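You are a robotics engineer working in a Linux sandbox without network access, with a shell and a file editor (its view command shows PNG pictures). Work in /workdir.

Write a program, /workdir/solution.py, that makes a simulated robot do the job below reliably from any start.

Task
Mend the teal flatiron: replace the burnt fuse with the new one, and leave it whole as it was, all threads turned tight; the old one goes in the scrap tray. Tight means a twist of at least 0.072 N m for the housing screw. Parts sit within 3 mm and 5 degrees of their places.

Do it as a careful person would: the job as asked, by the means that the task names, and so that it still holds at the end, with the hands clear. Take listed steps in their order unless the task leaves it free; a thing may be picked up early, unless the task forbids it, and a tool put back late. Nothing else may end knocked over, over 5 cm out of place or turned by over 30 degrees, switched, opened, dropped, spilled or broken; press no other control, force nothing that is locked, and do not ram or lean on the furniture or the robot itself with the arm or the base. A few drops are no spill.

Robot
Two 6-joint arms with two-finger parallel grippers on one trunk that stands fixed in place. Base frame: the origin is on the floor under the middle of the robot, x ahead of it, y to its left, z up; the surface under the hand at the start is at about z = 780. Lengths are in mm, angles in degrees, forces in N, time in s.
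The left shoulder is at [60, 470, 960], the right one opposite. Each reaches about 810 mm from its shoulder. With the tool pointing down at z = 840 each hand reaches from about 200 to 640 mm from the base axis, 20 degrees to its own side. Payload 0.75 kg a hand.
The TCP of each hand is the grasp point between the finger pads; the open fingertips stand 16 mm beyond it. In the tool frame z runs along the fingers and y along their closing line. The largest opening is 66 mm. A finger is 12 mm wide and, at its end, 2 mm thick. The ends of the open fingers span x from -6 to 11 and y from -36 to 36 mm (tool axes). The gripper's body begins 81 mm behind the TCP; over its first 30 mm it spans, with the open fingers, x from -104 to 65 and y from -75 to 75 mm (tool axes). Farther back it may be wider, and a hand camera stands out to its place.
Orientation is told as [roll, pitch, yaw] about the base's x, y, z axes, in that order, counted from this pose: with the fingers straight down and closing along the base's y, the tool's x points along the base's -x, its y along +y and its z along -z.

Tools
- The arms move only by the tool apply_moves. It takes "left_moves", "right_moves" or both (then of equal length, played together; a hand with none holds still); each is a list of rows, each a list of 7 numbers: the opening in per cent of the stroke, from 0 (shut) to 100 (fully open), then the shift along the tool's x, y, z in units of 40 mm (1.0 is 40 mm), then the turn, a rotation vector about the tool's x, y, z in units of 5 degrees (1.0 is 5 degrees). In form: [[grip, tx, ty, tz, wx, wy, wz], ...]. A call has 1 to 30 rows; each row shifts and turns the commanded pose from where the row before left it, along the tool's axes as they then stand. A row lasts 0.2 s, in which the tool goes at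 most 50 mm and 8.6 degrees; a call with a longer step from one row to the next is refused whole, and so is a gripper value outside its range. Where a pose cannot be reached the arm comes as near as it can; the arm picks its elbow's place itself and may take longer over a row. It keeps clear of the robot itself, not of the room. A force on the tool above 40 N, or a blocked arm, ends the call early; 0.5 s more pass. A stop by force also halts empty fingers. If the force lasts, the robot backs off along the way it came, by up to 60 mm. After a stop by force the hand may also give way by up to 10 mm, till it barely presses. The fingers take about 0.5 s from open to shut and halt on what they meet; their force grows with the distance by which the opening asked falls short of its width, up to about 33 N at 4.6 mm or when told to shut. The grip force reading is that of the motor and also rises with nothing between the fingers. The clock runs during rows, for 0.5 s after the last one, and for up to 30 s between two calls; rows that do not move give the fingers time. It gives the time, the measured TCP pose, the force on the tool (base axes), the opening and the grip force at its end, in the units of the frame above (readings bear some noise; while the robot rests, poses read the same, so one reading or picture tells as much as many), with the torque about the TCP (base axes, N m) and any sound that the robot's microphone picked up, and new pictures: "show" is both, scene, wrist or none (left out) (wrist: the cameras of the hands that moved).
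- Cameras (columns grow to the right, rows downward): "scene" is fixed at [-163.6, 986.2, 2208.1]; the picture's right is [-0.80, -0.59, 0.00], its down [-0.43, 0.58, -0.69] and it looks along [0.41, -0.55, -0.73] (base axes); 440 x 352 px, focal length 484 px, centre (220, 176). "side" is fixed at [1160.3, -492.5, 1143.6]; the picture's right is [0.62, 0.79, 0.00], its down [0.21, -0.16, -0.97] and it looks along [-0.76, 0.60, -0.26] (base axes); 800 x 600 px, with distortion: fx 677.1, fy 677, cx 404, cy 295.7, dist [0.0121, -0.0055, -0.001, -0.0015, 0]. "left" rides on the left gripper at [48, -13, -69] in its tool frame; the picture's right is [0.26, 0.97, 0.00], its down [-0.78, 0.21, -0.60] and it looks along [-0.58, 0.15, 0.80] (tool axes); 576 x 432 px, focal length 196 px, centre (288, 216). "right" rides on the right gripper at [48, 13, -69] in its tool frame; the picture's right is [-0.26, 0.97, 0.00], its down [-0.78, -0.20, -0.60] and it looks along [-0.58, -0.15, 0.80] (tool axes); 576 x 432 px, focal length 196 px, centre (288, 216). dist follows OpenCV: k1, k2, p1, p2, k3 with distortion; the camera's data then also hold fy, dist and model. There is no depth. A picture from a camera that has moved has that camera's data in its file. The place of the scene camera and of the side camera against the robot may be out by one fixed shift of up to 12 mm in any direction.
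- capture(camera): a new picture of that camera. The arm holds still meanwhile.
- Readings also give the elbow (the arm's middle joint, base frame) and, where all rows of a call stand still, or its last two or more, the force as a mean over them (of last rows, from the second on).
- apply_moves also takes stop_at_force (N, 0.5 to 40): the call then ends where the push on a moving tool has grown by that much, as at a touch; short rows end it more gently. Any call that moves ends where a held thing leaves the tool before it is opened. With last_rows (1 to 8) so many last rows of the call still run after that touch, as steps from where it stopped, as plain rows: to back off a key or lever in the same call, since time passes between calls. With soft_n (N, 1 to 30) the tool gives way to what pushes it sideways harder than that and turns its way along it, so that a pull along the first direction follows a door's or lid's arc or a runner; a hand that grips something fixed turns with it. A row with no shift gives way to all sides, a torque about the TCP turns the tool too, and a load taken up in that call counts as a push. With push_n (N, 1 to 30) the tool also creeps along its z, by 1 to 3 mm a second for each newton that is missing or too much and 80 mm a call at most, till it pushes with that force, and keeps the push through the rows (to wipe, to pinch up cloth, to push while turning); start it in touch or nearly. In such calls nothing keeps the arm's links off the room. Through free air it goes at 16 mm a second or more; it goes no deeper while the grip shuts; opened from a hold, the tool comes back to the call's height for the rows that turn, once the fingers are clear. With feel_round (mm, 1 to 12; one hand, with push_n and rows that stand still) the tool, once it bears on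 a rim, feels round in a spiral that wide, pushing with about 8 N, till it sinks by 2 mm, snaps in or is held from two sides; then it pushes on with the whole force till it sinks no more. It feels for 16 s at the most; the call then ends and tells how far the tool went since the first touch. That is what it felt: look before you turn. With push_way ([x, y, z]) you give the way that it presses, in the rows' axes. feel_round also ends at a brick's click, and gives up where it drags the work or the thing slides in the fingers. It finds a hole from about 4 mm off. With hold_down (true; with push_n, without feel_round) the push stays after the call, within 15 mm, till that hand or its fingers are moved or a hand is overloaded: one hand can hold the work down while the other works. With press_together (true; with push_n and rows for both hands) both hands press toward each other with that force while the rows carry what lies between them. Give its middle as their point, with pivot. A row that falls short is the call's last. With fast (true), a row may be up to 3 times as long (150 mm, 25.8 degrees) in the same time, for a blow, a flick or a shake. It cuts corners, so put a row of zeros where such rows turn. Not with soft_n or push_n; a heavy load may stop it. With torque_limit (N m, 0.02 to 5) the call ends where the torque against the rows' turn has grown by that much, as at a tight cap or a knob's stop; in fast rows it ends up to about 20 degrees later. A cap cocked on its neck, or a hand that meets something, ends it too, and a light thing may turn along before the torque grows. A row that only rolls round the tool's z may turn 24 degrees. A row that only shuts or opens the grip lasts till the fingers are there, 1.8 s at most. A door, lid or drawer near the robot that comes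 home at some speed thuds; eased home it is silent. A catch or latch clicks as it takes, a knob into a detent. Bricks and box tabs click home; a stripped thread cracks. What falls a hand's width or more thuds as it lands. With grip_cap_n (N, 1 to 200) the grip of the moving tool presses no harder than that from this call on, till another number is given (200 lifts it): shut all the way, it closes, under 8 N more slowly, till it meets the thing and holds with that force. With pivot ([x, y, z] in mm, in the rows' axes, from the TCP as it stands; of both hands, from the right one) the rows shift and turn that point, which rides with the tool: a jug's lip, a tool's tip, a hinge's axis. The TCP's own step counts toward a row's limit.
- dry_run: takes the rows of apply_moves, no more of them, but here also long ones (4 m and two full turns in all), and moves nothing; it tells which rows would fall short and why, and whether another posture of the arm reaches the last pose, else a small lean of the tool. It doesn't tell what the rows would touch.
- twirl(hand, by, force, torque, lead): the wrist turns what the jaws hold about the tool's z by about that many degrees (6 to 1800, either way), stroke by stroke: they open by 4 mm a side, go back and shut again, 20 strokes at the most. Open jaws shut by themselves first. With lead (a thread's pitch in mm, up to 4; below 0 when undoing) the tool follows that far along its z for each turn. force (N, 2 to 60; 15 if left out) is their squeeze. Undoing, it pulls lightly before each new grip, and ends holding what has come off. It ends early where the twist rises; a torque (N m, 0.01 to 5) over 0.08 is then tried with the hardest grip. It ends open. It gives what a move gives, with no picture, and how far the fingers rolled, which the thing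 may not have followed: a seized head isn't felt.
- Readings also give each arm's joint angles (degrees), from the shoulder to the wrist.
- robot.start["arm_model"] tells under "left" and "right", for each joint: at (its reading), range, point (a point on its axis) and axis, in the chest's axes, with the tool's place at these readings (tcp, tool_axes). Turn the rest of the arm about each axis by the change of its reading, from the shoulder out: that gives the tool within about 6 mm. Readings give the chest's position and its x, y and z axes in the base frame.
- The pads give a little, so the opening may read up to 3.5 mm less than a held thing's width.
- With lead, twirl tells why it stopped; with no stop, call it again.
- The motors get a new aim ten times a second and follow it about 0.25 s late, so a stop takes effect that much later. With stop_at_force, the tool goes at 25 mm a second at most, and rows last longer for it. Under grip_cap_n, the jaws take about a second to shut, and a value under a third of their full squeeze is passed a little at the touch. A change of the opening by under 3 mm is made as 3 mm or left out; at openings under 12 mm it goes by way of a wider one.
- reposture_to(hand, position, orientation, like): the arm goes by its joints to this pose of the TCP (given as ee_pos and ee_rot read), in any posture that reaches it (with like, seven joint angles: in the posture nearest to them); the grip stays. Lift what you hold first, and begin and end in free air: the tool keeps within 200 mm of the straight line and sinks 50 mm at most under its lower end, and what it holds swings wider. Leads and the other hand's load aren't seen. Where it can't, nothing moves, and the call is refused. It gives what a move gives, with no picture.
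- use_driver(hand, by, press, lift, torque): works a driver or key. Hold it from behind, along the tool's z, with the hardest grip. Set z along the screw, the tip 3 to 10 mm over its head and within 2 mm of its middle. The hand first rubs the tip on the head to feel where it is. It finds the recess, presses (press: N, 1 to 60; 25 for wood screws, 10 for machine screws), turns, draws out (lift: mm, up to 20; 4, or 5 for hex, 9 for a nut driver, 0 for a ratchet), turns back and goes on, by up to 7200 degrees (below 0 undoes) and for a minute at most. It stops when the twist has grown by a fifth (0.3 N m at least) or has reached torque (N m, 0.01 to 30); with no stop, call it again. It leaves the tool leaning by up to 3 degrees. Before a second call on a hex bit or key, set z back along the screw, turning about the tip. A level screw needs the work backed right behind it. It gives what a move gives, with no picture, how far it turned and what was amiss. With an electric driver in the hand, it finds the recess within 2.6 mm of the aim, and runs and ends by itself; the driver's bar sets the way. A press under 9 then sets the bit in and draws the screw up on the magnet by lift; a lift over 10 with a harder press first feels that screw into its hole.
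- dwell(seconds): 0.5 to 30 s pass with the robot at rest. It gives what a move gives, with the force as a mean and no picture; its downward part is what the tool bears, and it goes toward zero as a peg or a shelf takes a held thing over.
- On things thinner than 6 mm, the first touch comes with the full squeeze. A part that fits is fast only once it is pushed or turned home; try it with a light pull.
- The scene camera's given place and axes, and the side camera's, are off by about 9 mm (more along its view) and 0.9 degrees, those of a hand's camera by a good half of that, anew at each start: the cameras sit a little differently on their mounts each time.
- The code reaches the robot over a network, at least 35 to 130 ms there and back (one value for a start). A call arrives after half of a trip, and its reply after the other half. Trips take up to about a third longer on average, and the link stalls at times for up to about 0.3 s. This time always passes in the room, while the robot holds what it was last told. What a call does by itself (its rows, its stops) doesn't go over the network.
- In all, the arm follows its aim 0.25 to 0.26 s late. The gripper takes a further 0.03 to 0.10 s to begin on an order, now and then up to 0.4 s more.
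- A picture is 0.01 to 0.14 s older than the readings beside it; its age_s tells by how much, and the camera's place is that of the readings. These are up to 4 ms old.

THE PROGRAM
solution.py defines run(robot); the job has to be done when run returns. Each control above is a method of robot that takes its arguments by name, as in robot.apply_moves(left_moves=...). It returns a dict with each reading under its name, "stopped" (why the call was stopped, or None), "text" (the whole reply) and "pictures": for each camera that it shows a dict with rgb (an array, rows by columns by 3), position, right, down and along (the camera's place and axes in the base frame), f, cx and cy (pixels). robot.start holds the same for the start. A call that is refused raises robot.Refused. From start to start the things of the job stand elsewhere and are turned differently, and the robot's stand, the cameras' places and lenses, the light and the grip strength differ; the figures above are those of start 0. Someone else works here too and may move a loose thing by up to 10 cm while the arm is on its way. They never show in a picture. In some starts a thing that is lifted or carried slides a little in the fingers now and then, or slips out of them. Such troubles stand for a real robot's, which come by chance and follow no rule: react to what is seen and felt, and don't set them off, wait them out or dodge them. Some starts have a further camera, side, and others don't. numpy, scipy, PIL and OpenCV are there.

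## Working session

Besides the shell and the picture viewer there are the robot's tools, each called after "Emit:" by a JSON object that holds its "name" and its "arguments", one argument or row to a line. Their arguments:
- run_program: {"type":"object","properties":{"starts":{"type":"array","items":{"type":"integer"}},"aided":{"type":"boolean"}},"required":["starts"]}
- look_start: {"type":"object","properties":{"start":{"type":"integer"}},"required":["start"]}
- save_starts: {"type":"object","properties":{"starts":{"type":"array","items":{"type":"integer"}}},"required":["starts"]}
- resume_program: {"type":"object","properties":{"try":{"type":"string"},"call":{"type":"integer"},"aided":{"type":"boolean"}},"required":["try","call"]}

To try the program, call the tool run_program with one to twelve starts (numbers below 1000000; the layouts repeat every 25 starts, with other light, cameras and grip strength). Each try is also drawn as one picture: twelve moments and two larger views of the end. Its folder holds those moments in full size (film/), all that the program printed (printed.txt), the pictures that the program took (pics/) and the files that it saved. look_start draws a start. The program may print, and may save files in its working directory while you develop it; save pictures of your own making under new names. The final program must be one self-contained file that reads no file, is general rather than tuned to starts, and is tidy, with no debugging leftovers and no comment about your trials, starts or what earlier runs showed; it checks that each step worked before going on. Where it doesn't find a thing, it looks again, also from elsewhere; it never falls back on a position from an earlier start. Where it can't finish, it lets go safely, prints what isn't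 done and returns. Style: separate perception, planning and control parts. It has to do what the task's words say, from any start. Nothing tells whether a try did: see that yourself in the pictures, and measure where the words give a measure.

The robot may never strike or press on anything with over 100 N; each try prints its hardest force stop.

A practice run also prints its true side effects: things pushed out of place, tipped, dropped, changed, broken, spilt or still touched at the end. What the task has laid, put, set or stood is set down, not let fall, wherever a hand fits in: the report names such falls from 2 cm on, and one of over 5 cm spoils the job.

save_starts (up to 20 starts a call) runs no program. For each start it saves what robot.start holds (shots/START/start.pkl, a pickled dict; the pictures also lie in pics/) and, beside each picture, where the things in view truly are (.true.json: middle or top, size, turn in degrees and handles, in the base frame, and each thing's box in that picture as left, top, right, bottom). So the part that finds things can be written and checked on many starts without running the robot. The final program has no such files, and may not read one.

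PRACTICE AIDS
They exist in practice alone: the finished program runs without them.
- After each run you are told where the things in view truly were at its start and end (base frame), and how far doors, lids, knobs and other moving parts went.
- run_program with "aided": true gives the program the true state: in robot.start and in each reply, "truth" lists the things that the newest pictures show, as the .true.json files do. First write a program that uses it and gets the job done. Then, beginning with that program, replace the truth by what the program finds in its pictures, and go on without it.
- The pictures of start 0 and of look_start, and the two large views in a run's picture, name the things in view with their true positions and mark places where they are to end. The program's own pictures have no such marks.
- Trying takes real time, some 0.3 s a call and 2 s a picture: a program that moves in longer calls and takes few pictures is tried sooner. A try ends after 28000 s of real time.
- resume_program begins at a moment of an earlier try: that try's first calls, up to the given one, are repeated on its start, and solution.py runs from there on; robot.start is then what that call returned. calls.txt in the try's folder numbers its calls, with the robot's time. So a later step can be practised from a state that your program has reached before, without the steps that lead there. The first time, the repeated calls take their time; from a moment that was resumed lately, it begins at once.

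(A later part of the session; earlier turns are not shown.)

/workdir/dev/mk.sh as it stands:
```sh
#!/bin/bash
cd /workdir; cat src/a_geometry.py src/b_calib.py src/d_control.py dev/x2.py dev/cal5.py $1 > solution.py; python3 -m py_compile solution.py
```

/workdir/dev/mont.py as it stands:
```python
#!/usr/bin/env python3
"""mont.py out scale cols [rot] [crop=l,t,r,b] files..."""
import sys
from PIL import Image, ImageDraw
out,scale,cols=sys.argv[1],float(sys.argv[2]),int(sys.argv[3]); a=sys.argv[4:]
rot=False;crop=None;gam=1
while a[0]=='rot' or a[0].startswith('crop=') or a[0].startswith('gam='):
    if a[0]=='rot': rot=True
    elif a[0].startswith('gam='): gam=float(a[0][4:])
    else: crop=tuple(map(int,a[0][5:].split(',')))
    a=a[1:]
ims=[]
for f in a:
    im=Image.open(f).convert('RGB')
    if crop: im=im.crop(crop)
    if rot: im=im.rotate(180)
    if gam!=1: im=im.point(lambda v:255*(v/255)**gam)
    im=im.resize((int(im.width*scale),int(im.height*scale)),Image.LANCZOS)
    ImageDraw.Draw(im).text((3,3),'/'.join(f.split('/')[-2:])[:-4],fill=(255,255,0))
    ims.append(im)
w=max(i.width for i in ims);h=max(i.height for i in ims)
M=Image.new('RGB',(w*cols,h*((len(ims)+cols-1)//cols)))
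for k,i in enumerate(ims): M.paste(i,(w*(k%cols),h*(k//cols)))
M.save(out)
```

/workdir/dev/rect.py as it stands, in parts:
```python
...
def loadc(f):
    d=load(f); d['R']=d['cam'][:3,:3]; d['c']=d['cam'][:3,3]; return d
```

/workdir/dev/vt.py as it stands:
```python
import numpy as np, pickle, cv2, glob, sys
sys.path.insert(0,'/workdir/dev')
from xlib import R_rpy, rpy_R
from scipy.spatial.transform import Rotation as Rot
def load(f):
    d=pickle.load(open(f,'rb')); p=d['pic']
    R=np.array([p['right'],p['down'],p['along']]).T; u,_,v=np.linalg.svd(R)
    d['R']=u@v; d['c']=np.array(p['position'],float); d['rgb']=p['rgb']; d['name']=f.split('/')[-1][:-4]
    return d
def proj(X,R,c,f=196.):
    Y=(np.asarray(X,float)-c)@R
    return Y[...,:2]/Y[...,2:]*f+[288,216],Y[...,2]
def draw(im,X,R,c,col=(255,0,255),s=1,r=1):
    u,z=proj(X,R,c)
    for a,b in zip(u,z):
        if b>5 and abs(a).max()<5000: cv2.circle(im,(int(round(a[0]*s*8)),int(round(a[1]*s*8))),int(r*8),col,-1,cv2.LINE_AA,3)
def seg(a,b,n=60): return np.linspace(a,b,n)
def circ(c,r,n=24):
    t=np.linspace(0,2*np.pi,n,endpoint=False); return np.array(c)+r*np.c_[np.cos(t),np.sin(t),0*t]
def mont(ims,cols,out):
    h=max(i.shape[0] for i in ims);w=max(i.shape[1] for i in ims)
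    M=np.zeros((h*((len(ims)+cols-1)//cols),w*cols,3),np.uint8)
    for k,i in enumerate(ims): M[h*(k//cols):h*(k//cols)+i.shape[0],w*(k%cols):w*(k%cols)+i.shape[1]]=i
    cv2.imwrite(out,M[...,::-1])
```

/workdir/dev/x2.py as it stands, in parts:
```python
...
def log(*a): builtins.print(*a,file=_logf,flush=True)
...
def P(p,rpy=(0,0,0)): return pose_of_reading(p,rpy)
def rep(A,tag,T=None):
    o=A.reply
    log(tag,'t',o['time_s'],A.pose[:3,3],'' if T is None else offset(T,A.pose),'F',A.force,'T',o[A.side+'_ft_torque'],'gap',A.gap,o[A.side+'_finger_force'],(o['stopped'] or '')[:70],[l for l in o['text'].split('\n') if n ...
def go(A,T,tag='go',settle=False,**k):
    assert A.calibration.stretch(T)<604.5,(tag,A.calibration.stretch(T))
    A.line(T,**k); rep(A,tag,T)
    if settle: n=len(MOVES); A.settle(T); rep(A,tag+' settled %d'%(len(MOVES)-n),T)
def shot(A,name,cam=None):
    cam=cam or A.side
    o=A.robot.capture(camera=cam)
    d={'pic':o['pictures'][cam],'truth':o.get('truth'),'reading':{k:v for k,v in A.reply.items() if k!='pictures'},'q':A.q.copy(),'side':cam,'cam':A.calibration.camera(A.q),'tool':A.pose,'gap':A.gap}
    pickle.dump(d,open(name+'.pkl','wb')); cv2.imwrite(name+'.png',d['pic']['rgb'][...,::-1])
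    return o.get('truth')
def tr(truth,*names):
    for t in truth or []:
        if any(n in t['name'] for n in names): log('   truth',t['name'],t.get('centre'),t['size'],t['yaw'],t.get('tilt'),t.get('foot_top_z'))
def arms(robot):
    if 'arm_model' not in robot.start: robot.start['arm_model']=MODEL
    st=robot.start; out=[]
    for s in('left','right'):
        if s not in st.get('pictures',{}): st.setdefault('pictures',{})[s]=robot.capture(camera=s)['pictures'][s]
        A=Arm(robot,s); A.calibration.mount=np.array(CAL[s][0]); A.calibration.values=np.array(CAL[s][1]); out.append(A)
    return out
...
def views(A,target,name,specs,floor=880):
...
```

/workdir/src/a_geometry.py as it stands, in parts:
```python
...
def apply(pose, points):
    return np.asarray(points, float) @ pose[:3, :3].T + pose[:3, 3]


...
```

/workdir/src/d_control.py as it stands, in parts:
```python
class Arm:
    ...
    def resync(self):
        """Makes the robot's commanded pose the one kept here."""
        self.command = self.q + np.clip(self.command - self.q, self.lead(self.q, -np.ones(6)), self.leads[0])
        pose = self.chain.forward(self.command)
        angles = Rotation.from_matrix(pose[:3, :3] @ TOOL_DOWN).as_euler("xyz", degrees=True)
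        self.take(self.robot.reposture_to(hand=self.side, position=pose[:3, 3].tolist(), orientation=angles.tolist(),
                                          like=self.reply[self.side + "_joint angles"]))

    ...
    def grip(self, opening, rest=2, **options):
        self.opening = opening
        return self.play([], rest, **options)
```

View /workdir/v/m.png

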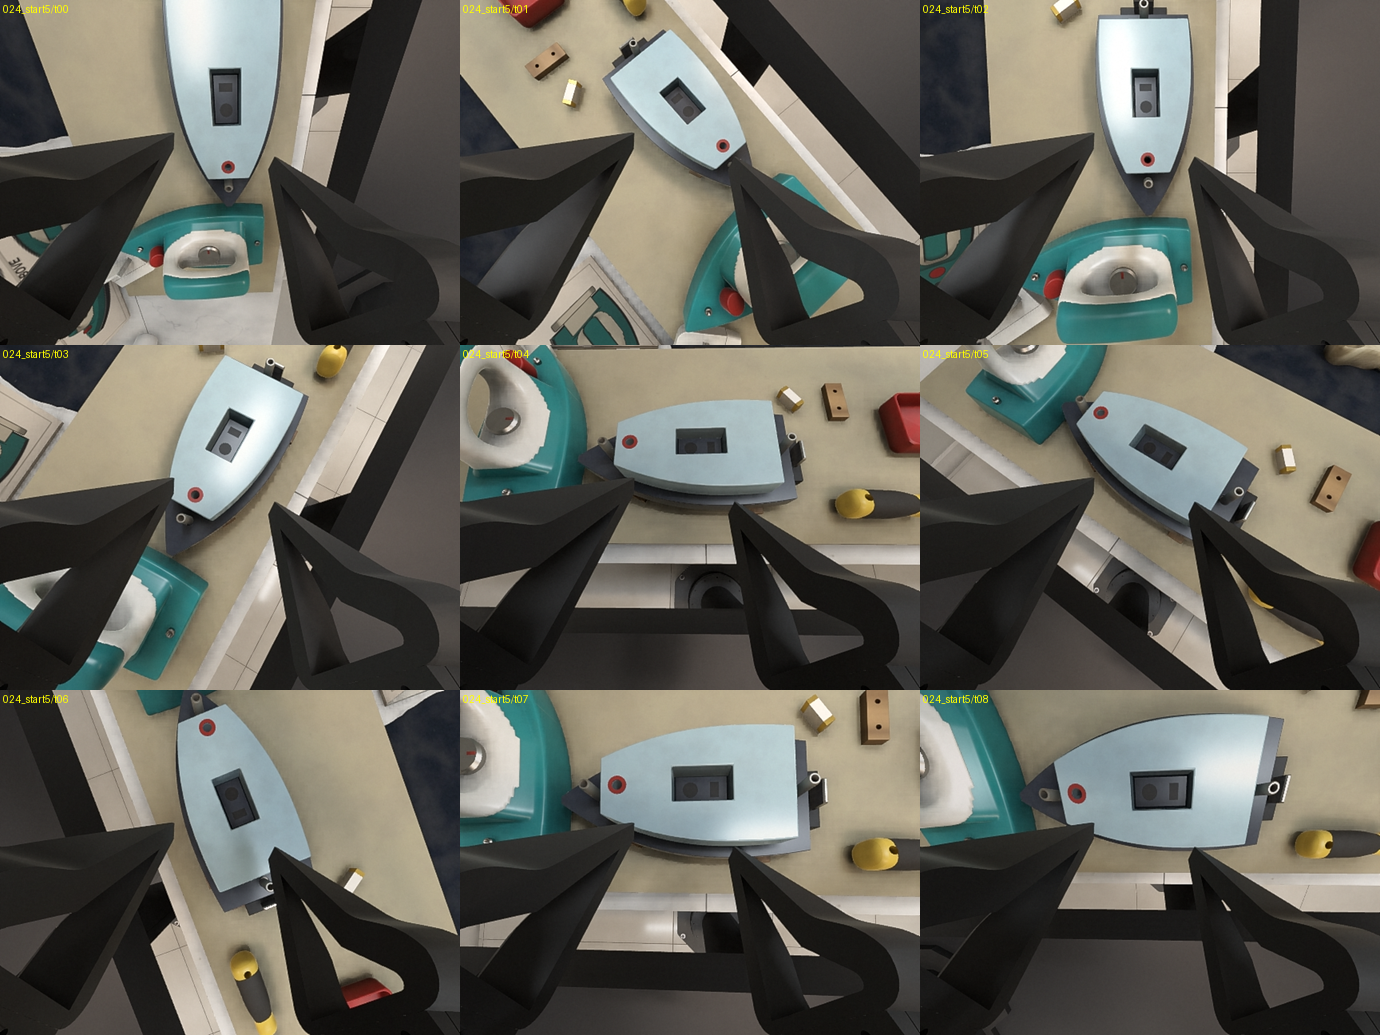

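```bash
cd /workdir && cat > dev/e16.py <<'EOF'
def run(robot):
    L,R=arms(robot); L.opening=60; R.opening=66; L.resync()
    Y=[0,0,-90]
    go(L,P([330,125,1000],Y)); L.grip(46)
    c=[354-32,140-19+2.6]
    go(L,P(c+[900],Y)); go(L,P(c+[875],Y),step=6,settle=True); tr(shot(L,'a0'),'tank','skirt')
    go(L,P(c+[855],Y),step=4,settle=True); shot(L,'a1')
    L.grip(0,grip_cap_n=200); rep(L,'grip'); tr(shot(L,'a2'),'tank','skirt')
    go(L,P(c+[865],Y),step=2.5); tr(shot(L,'a3'),'tank','skirt')
    go(L,P(c+[900],Y),step=5); tr(shot(L,'a4'),'tank','skirt'); shot(L,'a4s','side')
    go(L,P(c+[1010],Y)); tr(shot(L,'a5'),'tank','skirt')
    Y2=[0,0,0]
    go(L,P([360,425,1010],[0,0,0])); go(L,P([360,425+60,1010],[0,0,0])); shot(L,'a6s','side'); tr(shot(L,'a6'),'tank')
EOF
dev/mk.sh dev/e16.py
```

```text
(no output)
```

Emit:
{"name": "resume_program", "arguments": {
  "try": "024_start5",
  "call": 454,
  "aided": true
}}

```text
start 5: the program ran to its end; ended at 722 s after 29 calls; force stops 0; side effects: ti tank is still touched; picture: runs/025_start5/film.png
truly, at the start (base frame, mm): black skirt middle [355.0, 133.0, 818.0], turned 90.0 degrees; teal housing middle [354.0, 132.0, 874.0], turned 90.0 degrees; new fuse middle [461.0, -13.0, 800.0], turned -53.0 degrees; housing screw middle [355.0, 214.0, 850.0], turned 90.0 degrees; red steam needle middle [355.0, 187.0, 841.0], turned 90.0 degrees; white heel rest middle [355.0, 16.0, 856.0], turned 90.0 degrees; scrap top [415.0, -190.0, 797.0], turned -90.0 degrees; cross screwdriver middle [300.0, -150.0, 808.0], turned -90.0 degrees; scrap tray middle [415.0, -190.0, 804.0], turned -90.0 degrees; grey soleplate middle [355.0, 118.0, 822.0], turned 90.0 degrees; iron job board middle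 [415.0, 120.0, 791.0], turned -90.0 degrees
truly, at the end (base frame, mm): black skirt middle [353.0, 140.0, 818.0], turned 91.0 degrees; pale blue tank middle [357.0, 516.0, 987.0], turned -179.0 degrees; teal housing middle [415.0, 337.0, 846.0], turned 2.0 degrees; new fuse middle [460.0, -11.0, 800.0], turned -53.0 degrees; housing screw middle [307.0, 331.0, 821.0], turned -105.0 degrees; housing screw middle [496.0, 339.0, 823.0], turned 110.0 degrees; red steam needle middle [470.0, 339.0, 824.0], turned -5.0 degrees; white heel rest middle [555.0, 401.0, 818.0], turned -180.0 degrees; scrap top [415.0, -189.0, 797.0], turned -90.0 degrees; cross screwdriver middle [300.0, -149.0, 808.0], turned -90.0 degrees; scrap tray middle [414.0, -189.0, 804.0], turned -90.0 degrees; grey soleplate middle [354.0, 124.0, 822.0], turned 91.0 degrees; iron job board middle [414.0, 122.0, 791.0], turned -90.0 degrees; iron leaflet middle [695.0, 400.0, 913.0], turned -90.0 degrees; plastic cup middle [580.0, 720.0, 830.0], turned -90.0 degrees
```

```bash
cd /workdir && cat runs/025_start5/log.txt | cut -c1-220; tail -1 runs/025_start5/calls.txt; python3 dev/mont.py v/m.png 0.8 3 runs/025_start5/a{0,2,4,5,6}.png
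```

```text
go t 697.3 [330.7 124.7 997.8] [ 0.7 -0.3 -2.2  0.1  0.2  0. ] F [ 0.5  0.4 -2.2] T [-0.11, -0.07, 0.01] gap 59.4 0.0  
go t 699.9 [320.3 125.5 895.6] [-1.7  1.9 -4.4  0.5  0.3  0.1] F [ 0.  -0.1  1.8] T [0.06, 0.07, 0.0] gap 45.4 0.1  
go t 701.5 [320.6 124.2 871.7] [-1.4  0.6 -3.3  0.5  0.5 -0. ] F [ 0.4 -0.4  1.5] T [0.08, 0.09, 0.03] gap 45.4 0.2  
go settled 4 t 705.5 [321.5 123.1 874.9] [-0.5 -0.5 -0.1 -0.1  0.   0.3] F [ 2.1 -3.   0.2] T [0.1, 0.03, -0.01] gap 45.4 0.1  
   truth black skirt [354.0, 140.0, 818.0] [249.0, 122.0, 35.0] 91.0 0 [800.0, 836.0]
   truth pale blue tank [355.0, 125.0, 835.0] [165.0, 100.0, 26.0] 91.0 0 [821.0, 848.0]
go t 707.4 [319.7 123.9 851.5] [-2.3  0.3 -3.5  0.2  0.3 -0.1] F [-0.1  0.   2. ] T [0.08, 0.08, 0.01] gap 45.4 0.0  
go settled 2 t 709.4 [322.2 124.1 853.6] [ 0.2  0.5 -1.4 -0.1 -0.2  0. ] F [ 2.1 -1.4 -1.2] T [0.03, 0.05, -0.02] gap 45.4 0.2  
grip t 710.7 [323.  123.9 853.9]  F [ 1.5 -2.  -0.4] T [0.1, 0.06, 0.01] gap 32.2 33.0  
   truth black skirt [354.0, 140.0, 818.0] [249.0, 122.0, 35.0] 91.0 0 [800.0, 836.0]
   truth pale blue tank [354.0, 126.0, 835.0] [165.0, 100.0, 26.0] 92.0 1 [822.0, 849.0]
go t 712.7 [322.3 125.1 860.1] [ 0.3  1.5 -4.9  0.2  0.1 -0.2] F [ 2.   1.2 -4.8] T [-0.1, -0.06, 0.01] gap 32.2 32.9  
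   truth black skirt [353.0, 140.0, 818.0] [249.0, 122.0, 35.0] 91.0 1 [800.0, 836.0]
   truth pale blue tank [353.0, 127.0, 841.0] [165.0, 100.0, 26.0] 91.0 1 [827.0, 855.0]
go t 715.2 [320.1 124.9 895.9] [-1.9  1.3 -4.1  0.5  0.3 -0.2] F [-0.2 -0.1 -3.6] T [-0.1, -0.08, -0.03] gap 32.2 33.3  
   truth black skirt [353.0, 140.0, 818.0] [249.0, 122.0, 35.0] 91.0 0 [800.0, 836.0]
   truth pale blue tank [350.0, 126.0, 877.0] [165.0, 100.0, 26.0] 91.0 1 [863.0, 891.0]
go t 717.2 [ 322.9  123.4 1005.2] [ 0.9 -0.2 -4.8  0.5  0.3  0.2] F [ 0.   0.3 -3.4] T [-0.08, -0.06, -0.02] gap 32.2 32.6  
   truth black skirt [353.0, 140.0, 818.0] [249.0, 122.0, 35.0] 91.0 0 [800.0, 836.0]
   truth pale blue tank [352.0, 125.0, 986.0] [165.0, 100.0, 26.0] 92.0 1 [972.0, 1000.0]
go t 720.7 [ 359.1  423.7 1006.3] [-0.9 -1.3 -3.7 -0.1  0.3 -0.2] F [ 3.1 -0.7 -0.2] T [0.0, -0.03, -0.03] gap 32.2 33.1  
go t 722.1 [ 360.2  484.  1006.7] [ 0.2 -1.  -3.3 -0.   0.3 -0. ] F [ 1.3 -0.5 -3. ] T [-0.01, -0.05, 0.02] gap 32.2 33.3  
   truth pale blue tank [357.0, 516.0, 987.0] [165.0, 100.0, 26.0] -179.0 0 [974.0, 1001.0]
483 722.4 s capture
```

View /workdir/v/m.png

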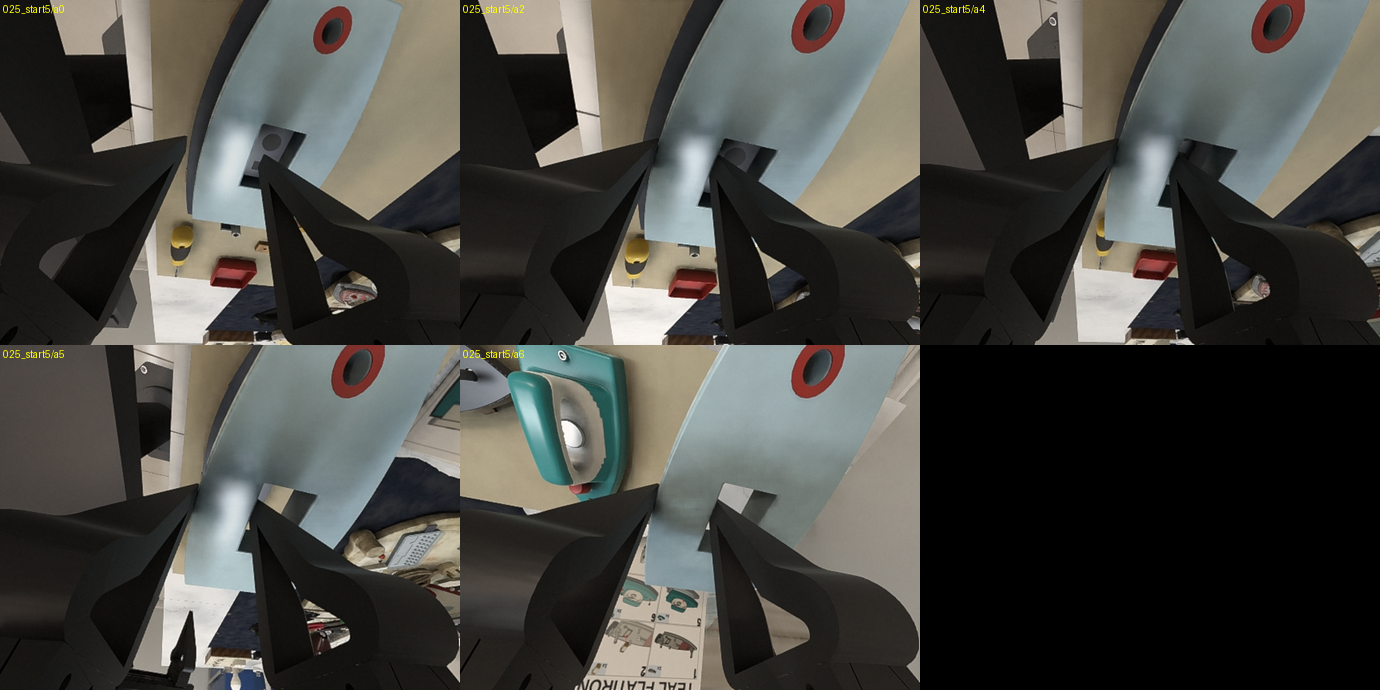

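View /workdir/runs/025_start5/a6s.png

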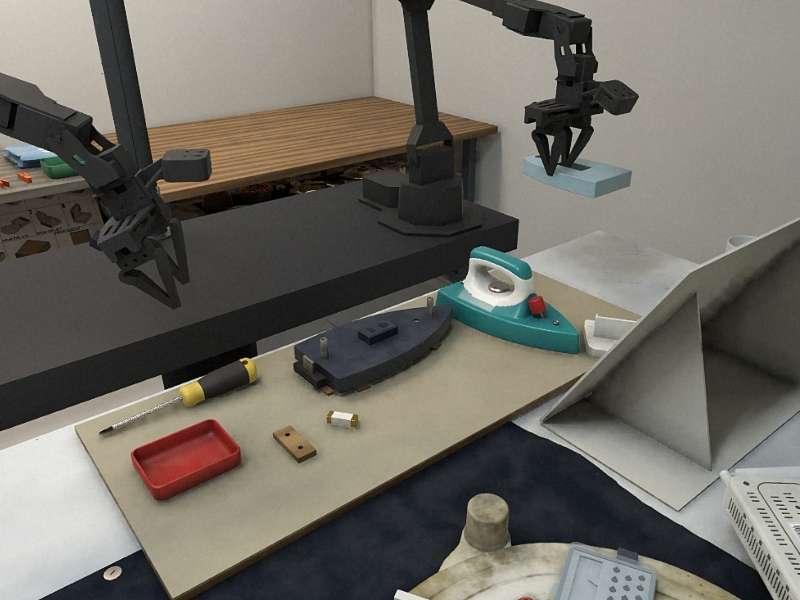

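```bash
cd /workdir && cat > dev/e17.py <<'EOF'
def run(robot):
    L,R=arms(robot); L.opening=0; R.opening=66; L.resync()
    Y=[0,0,-90]
    go(L,P([360,455,860],[0,0,0])); go(L,P([360,455,833],[0,0,0]),step=5); go(L,P([360,455,824],[0,0,0]),step=3)
    L.grip(46); go(L,P([360,455,1000],[0,0,0]),step=15); tr(shot(L,'b0'),'tank')
    go(L,P([380,200,1000],Y)); L.grip(66)
    C=[354,135,825]
    views(L,C,"k",[(90,88,200,0),(50,65,220,0),(90,70,210,0),(120,62,200,0),(180,55,190,0),(215,58,190,0),(250,70,180,0),(180,88,170,0),(0,80,190,180)],floor=860)
    go(L,P([354,125,1000],Y)); L.grip(40)
    c=[353.7,140-12+2.6]
    go(L,P(c+[900],Y)); go(L,P(c+[862],Y),step=6,settle=True); tr(shot(L,'b1'),'skirt')
    go(L,P(c+[842],Y),step=4,settle=True); shot(L,'b2')
    L.grip(0,grip_cap_n=200); rep(L,'grip'); tr(shot(L,'b3'),'skirt')
    go(L,P(c+[852],Y),step=2.5); tr(shot(L,'b4'),'sole','skirt')
    go(L,P(c+[870],Y),step=3); tr(shot(L,'b5'),'sole','skirt'); shot(L,'b5s','side')
    go(L,P(c+[915],Y),step=4); tr(shot(L,'b6'),'sole','skirt'); shot(L,'b6s','side')
    go(L,P([500,130,915],Y)); shot(L,'b7s','side')
    go(L,P([500,130,850],Y),step=10); go(L,P([500,130,833],Y),step=3); tr(shot(L,'b8'),'sole','skirt')
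    L.grip(40); go(L,P([500,130,1000],Y),step=15); tr(shot(L,'b9'),'sole','skirt','fuse'); shot(L,'b9s','side')
    L.grip(66)
    C=[354,115,805]
    views(L,C,"s",[(90,88,200,0),(50,65,220,0),(90,70,210,0),(120,62,200,0),(180,55,190,0),(215,58,190,0),(250,70,180,0),(180,88,170,0),(0,80,190,180),(180,70,130,0),(90,70,130,0),(90,88,130,0)],floor=826)
    tr(shot(L,'b10'),'sole','fuse')
EOF
dev/mk.sh dev/e17.py
```

```text
(no output)
```

Emit:
{"name": "resume_program", "arguments": {
  "try": "025_start5",
  "call": 483,
  "aided": true
}}

```text
start 5: the program ran to its end; ended at 847 s after 79 calls; force stops 0; side effects: none; picture: runs/026_start5/film.png
truly, at the start (base frame, mm): black skirt middle [355.0, 133.0, 818.0], turned 90.0 degrees; teal housing middle [354.0, 132.0, 874.0], turned 90.0 degrees; new fuse middle [461.0, -13.0, 800.0], turned -53.0 degrees; housing screw middle [355.0, 214.0, 850.0], turned 90.0 degrees; red steam needle middle [355.0, 187.0, 841.0], turned 90.0 degrees; white heel rest middle [355.0, 16.0, 856.0], turned 90.0 degrees; scrap top [415.0, -190.0, 797.0], turned -90.0 degrees; cross screwdriver middle [300.0, -150.0, 808.0], turned -90.0 degrees; scrap tray middle [415.0, -190.0, 804.0], turned -90.0 degrees; grey soleplate middle [355.0, 118.0, 822.0], turned 90.0 degrees; iron job board middle [415.0, 120.0, 791.0], turned -90.0 degrees
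truly, at the end (base frame, mm): black skirt middle [498.0, 141.0, 812.0], turned 91.0 degrees; pale blue tank middle [361.0, 487.0, 806.0], turned -177.0 degrees; teal housing middle [415.0, 337.0, 846.0], turned 2.0 degrees; new fuse middle [460.0, -11.0, 800.0], turned -53.0 degrees; housing screw middle [307.0, 331.0, 821.0], turned -105.0 degrees; housing screw middle [496.0, 339.0, 823.0], turned 110.0 degrees; red steam needle middle [470.0, 339.0, 824.0], turned -5.0 degrees; white heel rest middle [555.0, 401.0, 818.0], turned -180.0 degrees; burnt fuse middle [353.0, 69.0, 812.0], turned 89.0 degrees; scrap top [415.0, -189.0, 797.0], turned -90.0 degrees; grey soleplate middle [353.0, 126.0, 822.0], turned 89.0 degrees; iron job board middle [414.0, 122.0, 791.0], turned -90.0 degrees; cross screwdriver middle [299.0, -149.0, 808.0], turned -90.0 degrees; scrap tray middle [414.0, -189.0, 804.0], turned -90.0 degrees; iron leaflet middle [695.0, 400.0, 913.0], turned -90.0 degrees
```

```bash
cd /workdir && cat runs/026_start5/log.txt | cut -c1-180 | tail -42; tail -1 runs/026_start5/calls.txt; python3 dev/mont.py v/m.png 0.8 3 runs/026_start5/s0[0-8].png; ls runs/026_start5/s*.png
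```

```text
go t 725.3 [359.2 456.1 857.9] [-0.8  1.1 -2.1 -0.   0.6  0.1] F [0.  0.5 0.9] T [-0.04, 0.11, 0.04] gap 31.6 30.6  
go t 727.1 [357.8 455.  832.5] [-2.2  0.  -0.5 -0.   0.6  0.1] F [0.  0.1 0.6] T [-0.05, 0.12, 0.03] gap 31.6 31.1  
go t 728.5 [358.3 455.2 825.9] [-1.7  0.2  1.9  0.   0.4  0. ] F [-3.8  0.6 14.9] T [0.12, 0.24, 0.09] gap 31.6 31.1  
go t 734.2 [359.5 454.5 998. ] [-0.5 -0.5 -2.   0.1  0.3 -0.4] F [ 0.1 -0.3 -1.8] T [0.06, -0.13, 0.01] gap 45.6 0.1  
   truth pale blue tank [361.0, 487.0, 806.0] [165.0, 100.0, 26.0] -177.0 0 [792.0, 820.0]
go t 737.7 [379.3 201.3 996.4] [-0.7  1.3 -3.6  0.5  0.5 -0.1] F [-2.7  2.3 -1.3] T [0.01, -0.01, 0.0] gap 45.6 0.1  
skip (180, 55, 190, 0)
go t 773.7 [353.9 126.3 995.9] [-0.1  1.3 -4.1  0.4  0.4 -0.2] F [-2.4  3.4 -1.6] T [-0.07, -0.08, 0.01] gap 65.5 0.1  
go t 776.5 [353.8 132.3 896.5] [ 0.1  1.7 -3.5  0.6  0.7 -0. ] F [ 0.6 -1.2  1.6] T [0.05, 0.11, 0.04] gap 39.5 0.0  
go t 778.5 [352.4 132.1 858.1] [-1.3  1.5 -3.9  0.4  0.4  0.1] F [-0.2 -0.3  2. ] T [0.05, 0.13, 0.01] gap 39.5 0.1  
go settled 2 t 780.5 [353.7 131.2 861.3] [-0.   0.6 -0.7 -0.1 -0.1 -0.4] F [ 2.1 -2.3 -0.7] T [0.07, 0.02, 0.01] gap 39.5 0.1  
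   truth black skirt [353.0, 140.0, 818.0] [249.0, 122.0, 35.0] 91.0 0 [800.0, 836.0]
go t 782.4 [352.1 133.  837.8] [-1.6  2.4 -4.2  0.4  0.4 -0.2] F [ 0.4 -1.1  1.7] T [0.1, 0.08, 0.01] gap 39.5 0.0  
go settled 2 t 784.4 [353.3 130.9 840.8] [-0.4  0.3 -1.2 -0.2 -0.2  0.1] F [ 1.8 -2.4 -1.6] T [0.12, 0.1, -0.01] gap 39.5 0.0  
grip t 785.7 [354.8 130.2 841.4]  F [ 2.7 -2.7 -0.4] T [0.09, 0.03, 0.01] gap 27.4 33.2  
   truth black skirt [354.0, 140.0, 819.0] [249.0, 122.0, 35.0] 91.0 1 [800.0, 838.0]
go t 787.6 [353.5 131.3 846.5] [-0.2  0.7 -5.5  0.1 -0.  -0.6] F [ 2.9 -2.5 -5.7] T [-0.16, -0.17, -0.04] gap 27.4 33.4  
   truth black skirt [353.0, 141.0, 824.0] [249.0, 122.0, 35.0] 90.0 1 [805.0, 843.0]
   truth grey soleplate [354.0, 125.0, 822.0] [253.0, 106.0, 58.0] 90.0 0 [792.0, 851.0]
go t 790.1 [353.3 131.4 865.1] [-0.4  0.8 -4.9  0.2  0.4 -0.7] F [ 2.8 -1.3 -5. ] T [-0.15, -0.17, -0.16] gap 27.2 33.4  
   truth black skirt [352.0, 141.0, 842.0] [249.0, 122.0, 35.0] 90.0 0 [824.0, 861.0]
   truth grey soleplate [353.0, 125.0, 822.0] [253.0, 106.0, 58.0] 90.0 0 [792.0, 851.0]
go t 793.8 [352.3 132.5 911.3] [-1.4  1.9 -3.7  0.7  0.5 -0.3] F [-0.4  0.4 -2.7] T [-0.06, -0.1, -0.02] gap 27.2 33.5  
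   truth black skirt [351.0, 142.0, 889.0] [249.0, 122.0, 35.0] 90.0 1 [870.0, 908.0]
   truth grey soleplate [353.0, 126.0, 822.0] [253.0, 106.0, 58.0] 89.0 0 [792.0, 851.0]
go t 796.1 [498.2 132.1 907.4] [-1.8  2.1 -7.6  0.4  0.6  0. ] F [-6.   4.2 -1.5] T [-0.07, -0.12, 0.02] gap 27.2 33.4  
go t 798.2 [497.3 132.1 842.5] [-2.7  2.1 -7.5  0.7  1.  -0.1] F [ 2.  -0.9  0.3] T [0.1, 0.11, 0.04] gap 27.2 32.9  
go t 799.8 [498.4 131.4 832.2] [-1.6  1.4 -0.8  0.4  0.5  0.2] F [-1.3  1.2  9.4] T [0.14, 0.35, 0.05] gap 27.2 33.3  
   truth black skirt [498.0, 141.0, 812.0] [249.0, 122.0, 35.0] 91.0 0 [794.0, 830.0]
   truth grey soleplate [353.0, 126.0, 822.0] [253.0, 106.0, 58.0] 89.0 0 [792.0, 851.0]
go t 805.2 [498.7 130.3 995. ] [-1.3  0.3 -5.   0.5  0.6 -0.4] F [-6.4  5.  -2.9] T [-0.09, -0.08, 0.04] gap 40.3 0.1  
   truth black skirt [498.0, 141.0, 812.0] [249.0, 122.0, 35.0] 91.0 0 [794.0, 830.0]
   truth new fuse [460.0, -11.0, 800.0] [12.0, 36.0, 13.0] -53.0 0 [794.0, 807.0]
   truth burnt fuse [353.0, 69.0, 812.0] [12.0, 36.0, 13.0] 89.0 0 [805.0, 818.0]
   truth grey soleplate [353.0, 126.0, 822.0] [253.0, 106.0, 58.0] 89.0 0 [792.0, 851.0]
skip (120, 62, 200, 0)
skip (180, 70, 130, 0)
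skip (90, 70, 130, 0)
   truth new fuse [460.0, -11.0, 800.0] [12.0, 36.0, 13.0] -53.0 0 [794.0, 807.0]
   truth burnt fuse [353.0, 69.0, 812.0] [12.0, 36.0, 13.0] 89.0 0 [805.0, 818.0]
   truth grey soleplate [353.0, 126.0, 822.0] [253.0, 106.0, 58.0] 89.0 0 [792.0, 851.0]
562 847.1 s capture
runs/026_start5/s00.png
runs/026_start5/s01.png
runs/026_start5/s02.png
runs/026_start5/s03.png
runs/026_start5/s04.png
runs/026_start5/s05.png
runs/026_start5/s06.png
runs/026_start5/s07.png
runs/026_start5/s08.png
```

View /workdir/v/m.png

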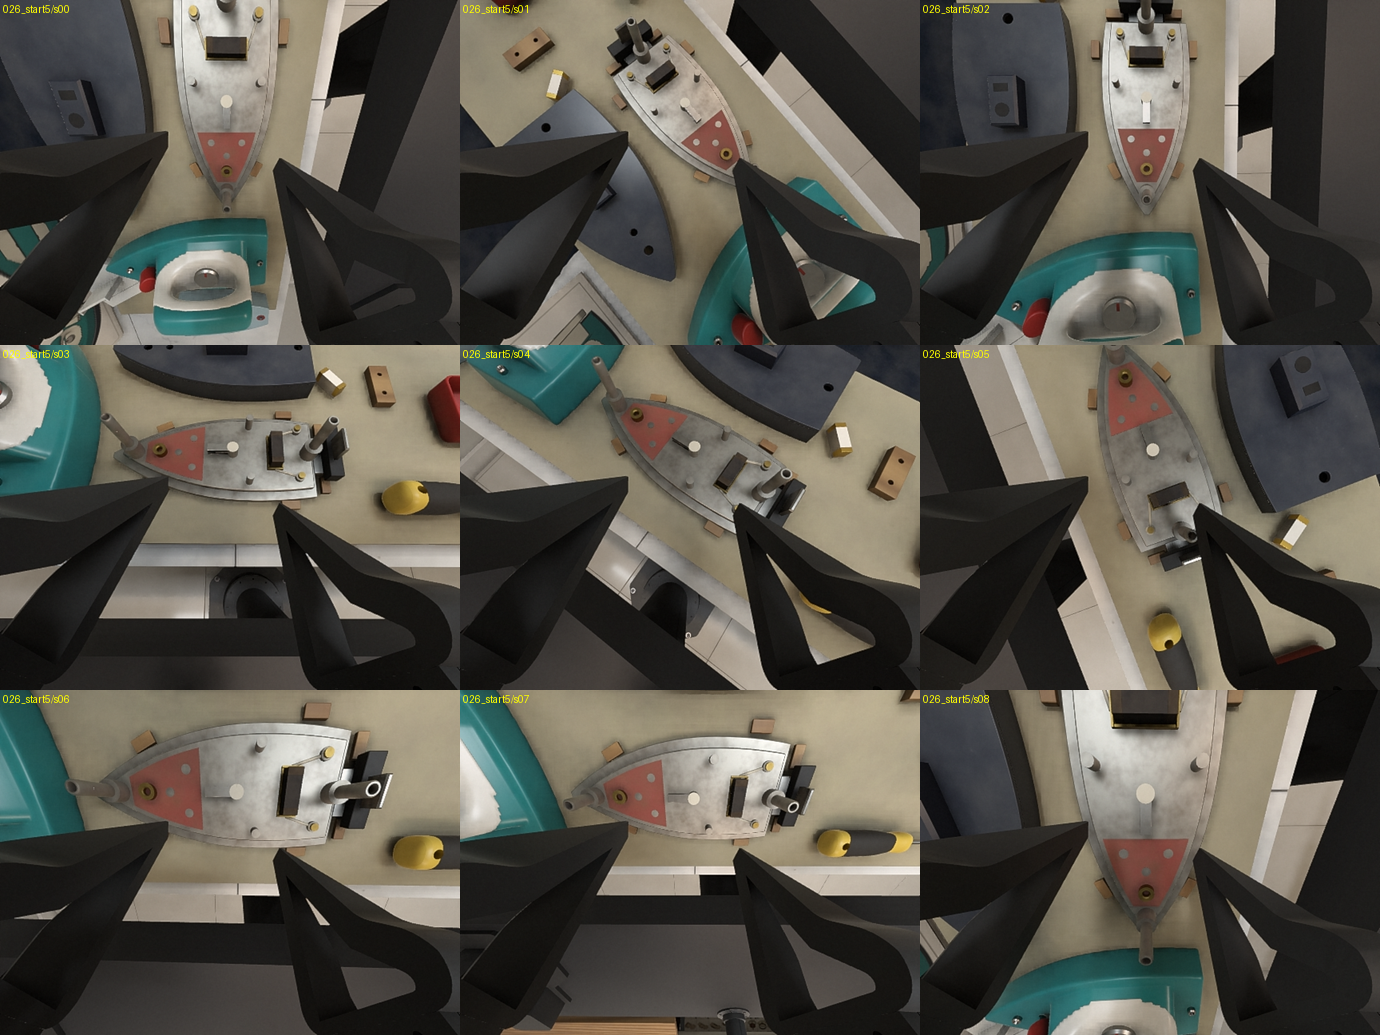

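View /workdir/runs/026_start5/b9s.png

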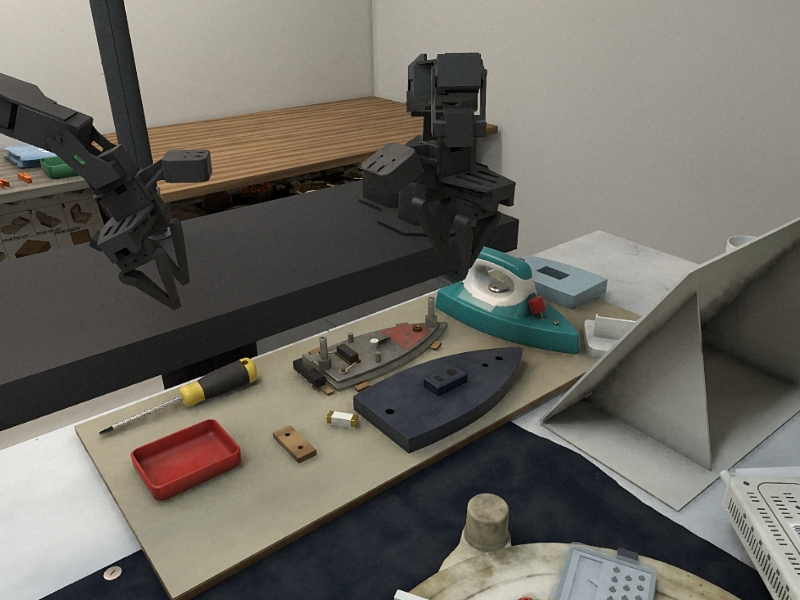

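```bash
cd /workdir
cat > dev/tmp.py <<'EOF'
import sys; sys.path.insert(0,'dev')
from rect import *
ims=[]
for n in (1,2,3,4,5,6,7,8):
    d=loadc('runs/026_start5/s%02d.pkl'%n)
    u,z=proj([353,69,812],d['R'],d['c']); u=u.astype(int); r=int(45*196/z)
    im=cv2.copyMakeBorder(d['rgb'],200,200,200,200,0)[u[1]+200-r:u[1]+200+r,u[0]+200-r:u[0]+200+r]
    ims.append((255*(cv2.resize(im,(380,380),interpolation=cv2.INTER_CUBIC)/255)**.7).astype(np.uint8))
mont(ims,4,'v/m.png')
EOF
python3 dev/tmp.py
```

```text
(no output)
```

View /workdir/v/m.png

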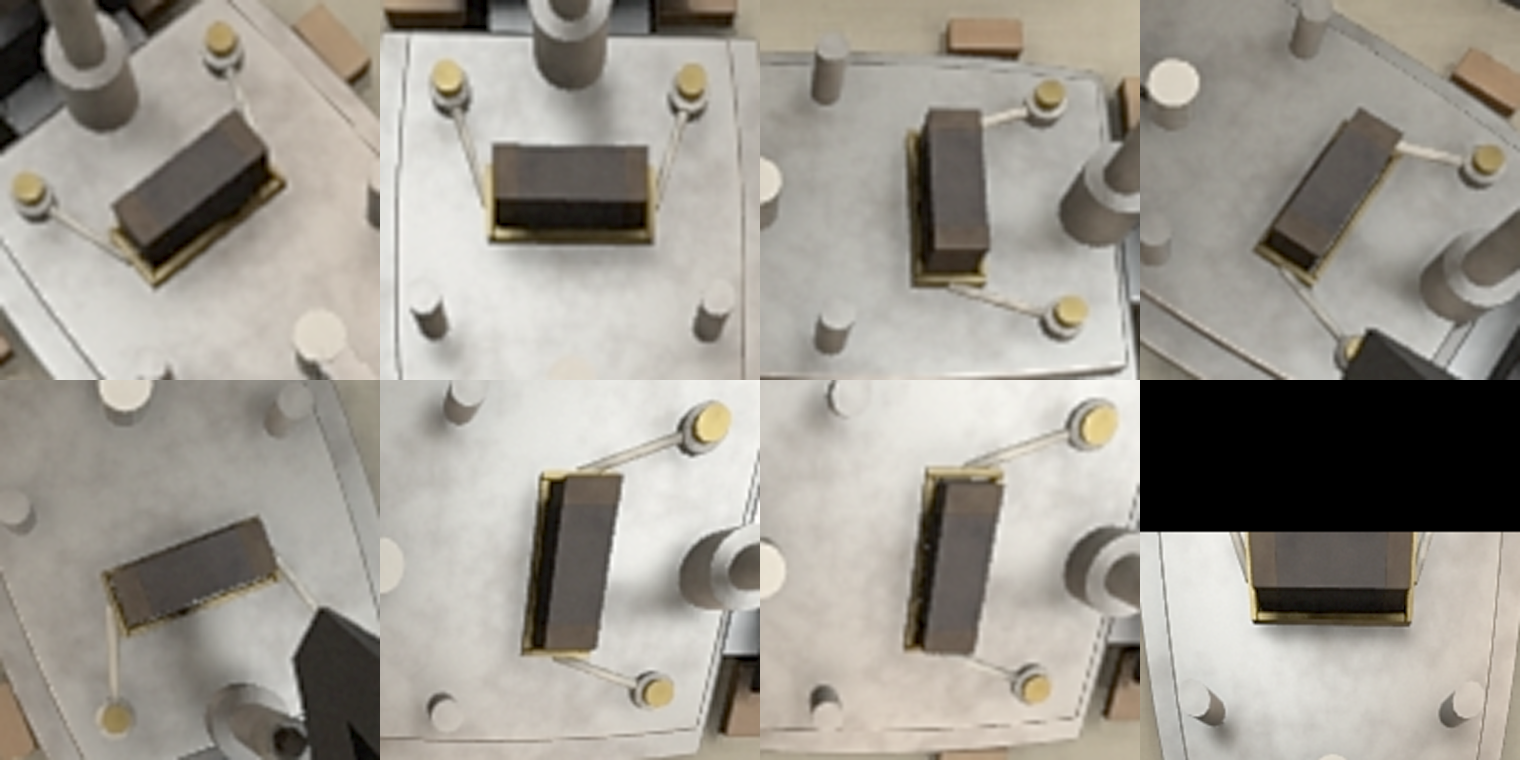

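```bash
cd /workdir && cat > dev/e18.py <<'EOF'
def run(robot):
    L,R=arms(robot); L.opening=66; R.opening=66; L.resync()
    Y=[0,0,-90]
    go(L,P([354,100,930],Y)); L.grip(50)
    c=[353,69+2.6*0-2.6]
    go(L,P(c+[880],Y)); go(L,P(c+[850],Y),step=6,settle=True); tr(shot(L,'c0'),'burnt'); log(apply(L.pose,[2.6,0,16]))
    go(L,P(c+[827.5],Y),step=4,settle=True); shot(L,'c1')
    L.grip(0,grip_cap_n=200); rep(L,'grip'); tr(shot(L,'c2'),'burnt','sole')
    go(L,P(c+[834],Y),step=1.5); tr(shot(L,'c3'),'burnt','sole')
    go(L,P(c+[840],Y),step=1.5); tr(shot(L,'c4'),'burnt','sole')
    go(L,P(c+[860],Y),step=4); tr(shot(L,'c5'),'burnt','sole')
    go(L,P(c+[890],Y),step=8); tr(shot(L,'c6'),'burnt','sole')
    C=[353,69,806]
    views(L,C,"f",[(90,70,150,0,30),(90,88,150,0,30),(180,75,150,0,30),(50,65,150,0,30),(215,68,160,0,30),(0,85,150,180,30)],floor=850)
    go(L,P([400,20,900],Y))
EOF
dev/mk.sh dev/e18.py
python3 - <<'EOF'
import json,glob,numpy as np
for s in range(25):
    T={}
    for f in glob.glob(f'shots/{s}/pics/*.true.json'):
        j=json.load(open(f))
        for t in (j if isinstance(j,list) else j.get('things',j.get('truth',[]))): T[t['name']]=t
    g=lambda n:np.array(T[n].get('centre') or T[n].get('middle') or T[n].get('top'))[:2]
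    o=g('black skirt'); f=g('new fuse'); t=g('scrap tray')
    d=lambda p:(int(np.hypot(*(p-[60,470]))),int(np.hypot(*(p-[60,-470]))))
    print(s,o,'fuse',f-o,T['new fuse']['yaw'],d(f),'tray',t-o,T['scrap tray']['yaw'],d(t),'socket',d(o-[0,72]))
EOF
```

```text
0 [455.  33.] fuse [  74. -175.] 84.0 (771, 572) tray [  60. -323.] -90.0 (885, 489) socket (644, 584)
1 [405. -17.] fuse [107. -64.] 144.0 (712, 596) tray [  60. -323.] -90.0 (905, 425) socket (656, 513)
2 [355. -17.] fuse [ 98. -17.] 80.0 (639, 586) tray [  24. -302.] 92.0 (851, 352) socket (632, 481)
3 [455.  84.] fuse [96. -7.] 99.0 (628, 735) tray [  44. -274.] 82.0 (792, 520) socket (604, 623)
4 [405.  33.] fuse [111. -50.] -167.0 (667, 642) tray [  55. -293.] 165.0 (832, 451) socket (614, 552)
5 [355. 133.] fuse [ 106. -146.] -53.0 (627, 607) tray [  60. -323.] -90.0 (749, 452) socket (504, 607)
6 [455.  33.] fuse [   2. -174.] 125.0 (728, 515) tray [  60. -323.] -90.0 (885, 489) socket (644, 584)
7 [455.  33.] fuse [  33. -192.] 14.0 (760, 529) tray [  38. -307.] -108.0 (860, 475) socket (644, 584)
8 [505. 133.] fuse [ -88. -123.] -168.0 (582, 598) tray [  48. -289.] -23.0 (796, 584) socket (604, 692)
9 [455.  83.] fuse [ 119. -151.] 128.0 (744, 652) tray [  57. -290.] 60.0 (814, 522) socket (605, 622)
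10 [355.  33.] fuse [ 105. -111.] 127.0 (678, 560) tray [  70. -288.] -158.0 (811, 423) socket (588, 522)
11 [355. 133.] fuse [106. -45.] 21.0 (553, 687) tray [  60. -323.] -90.0 (749, 452) socket (504, 607)
12 [405. 133.] fuse [-94. -60.] 140.0 (469, 598) tray [  60. -323.] -90.0 (774, 492) socket (535, 633)
13 [405. -17.] fuse [ 114. -116.] 48.0 (757, 569) tray [  63. -283.] 97.0 (871, 442) socket (656, 513)
14 [405.  33.] fuse [ 130. -144.] -30.0 (750, 595) tray [  75. -288.] 90.0 (837, 471) socket (614, 552)
15 [455.  33.] fuse [  59. -201.] 178.0 (783, 545) tray [  40. -302.] 76.0 (857, 479) socket (644, 584)
16 [405.  83.] fuse [  50. -222.] 103.0 (725, 515) tray [  60. -323.] -90.0 (817, 465) socket (574, 591)
17 [455. 133.] fuse [ -14. -177.] -170.0 (639, 571) tray [  83. -294.] -31.0 (791, 569) socket (568, 661)
18 [405. 133.] fuse [-91. -48.] -45.0 (461, 610) tray [  60. -290.] 139.0 (746, 511) socket (535, 633)
19 [505. 133.] fuse [  29. -246.] 113.0 (751, 593) tray [  60. -323.] -90.0 (831, 577) socket (604, 692)
20 [405. 133.] fuse [  52. -232.] 89.0 (693, 543) tray [  60. -323.] -90.0 (774, 492) socket (535, 633)
21 [405.  33.] fuse [  95. -131.] -29.0 (718, 576) tray [  89. -278.] -167.0 (836, 488) socket (614, 552)
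22 [505. 183.] fuse [-92. -75.] -14.0 (505, 677) tray [  60. -323.] -90.0 (791, 603) socket (571, 731)
23 [355.  84.] fuse [100. -98.] 147.0 (624, 603) tray [  76. -288.] 31.0 (769, 456) socket (544, 565)
24 [455.  83.] fuse [  29. -180.] 165.0 (708, 564) tray [  40. -308.] 149.0 (819, 499) socket (605, 622)
```

Emit:
{"name": "resume_program", "arguments": {
  "try": "026_start5",
  "call": 562,
  "aided": true
}}

```text
start 5: the program ran to its end; ended at 896 s after 33 calls; force stops 0; side effects: ti fuse burnt is still touched; picture: runs/027_start5/film.png
truly, at the start (base frame, mm): black skirt middle [355.0, 133.0, 818.0], turned 90.0 degrees; teal housing middle [354.0, 132.0, 874.0], turned 90.0 degrees; new fuse middle [461.0, -13.0, 800.0], turned -53.0 degrees; housing screw middle [355.0, 214.0, 850.0], turned 90.0 degrees; red steam needle middle [355.0, 187.0, 841.0], turned 90.0 degrees; white heel rest middle [355.0, 16.0, 856.0], turned 90.0 degrees; scrap top [415.0, -190.0, 797.0], turned -90.0 degrees; cross screwdriver middle [300.0, -150.0, 808.0], turned -90.0 degrees; scrap tray middle [415.0, -190.0, 804.0], turned -90.0 degrees; grey soleplate middle [355.0, 118.0, 822.0], turned 90.0 degrees; iron job board middle [415.0, 120.0, 791.0], turned -90.0 degrees
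truly, at the end (base frame, mm): black skirt middle [498.0, 141.0, 812.0], turned 91.0 degrees; pale blue tank middle [356.0, 487.0, 806.0], turned -178.0 degrees; teal housing middle [415.0, 337.0, 846.0], turned 2.0 degrees; new fuse middle [460.0, -11.0, 800.0], turned -53.0 degrees; housing screw middle [496.0, 339.0, 823.0], turned 110.0 degrees; red steam needle middle [470.0, 339.0, 824.0], turned -6.0 degrees; white heel rest middle [555.0, 401.0, 818.0], turned -180.0 degrees; burnt fuse middle [398.0, 24.0, 876.0], turned 90.0 degrees; scrap top [415.0, -189.0, 797.0], turned -90.0 degrees; grey soleplate middle [353.0, 125.0, 822.0], turned 90.0 degrees; iron job board middle [414.0, 122.0, 791.0], turned -90.0 degrees; cross screwdriver middle [299.0, -149.0, 808.0], turned -90.0 degrees; scrap tray middle [414.0, -189.0, 804.0], turned -90.0 degrees; red steam seal middle [783.0, -38.0, 809.0], turned -90.0 degrees; iron heel cover middle [792.0, -143.0, 813.0], turned -112.0 degrees; size three star driver bit middle [821.0, 29.0, 813.0], turned -63.0 degrees
```

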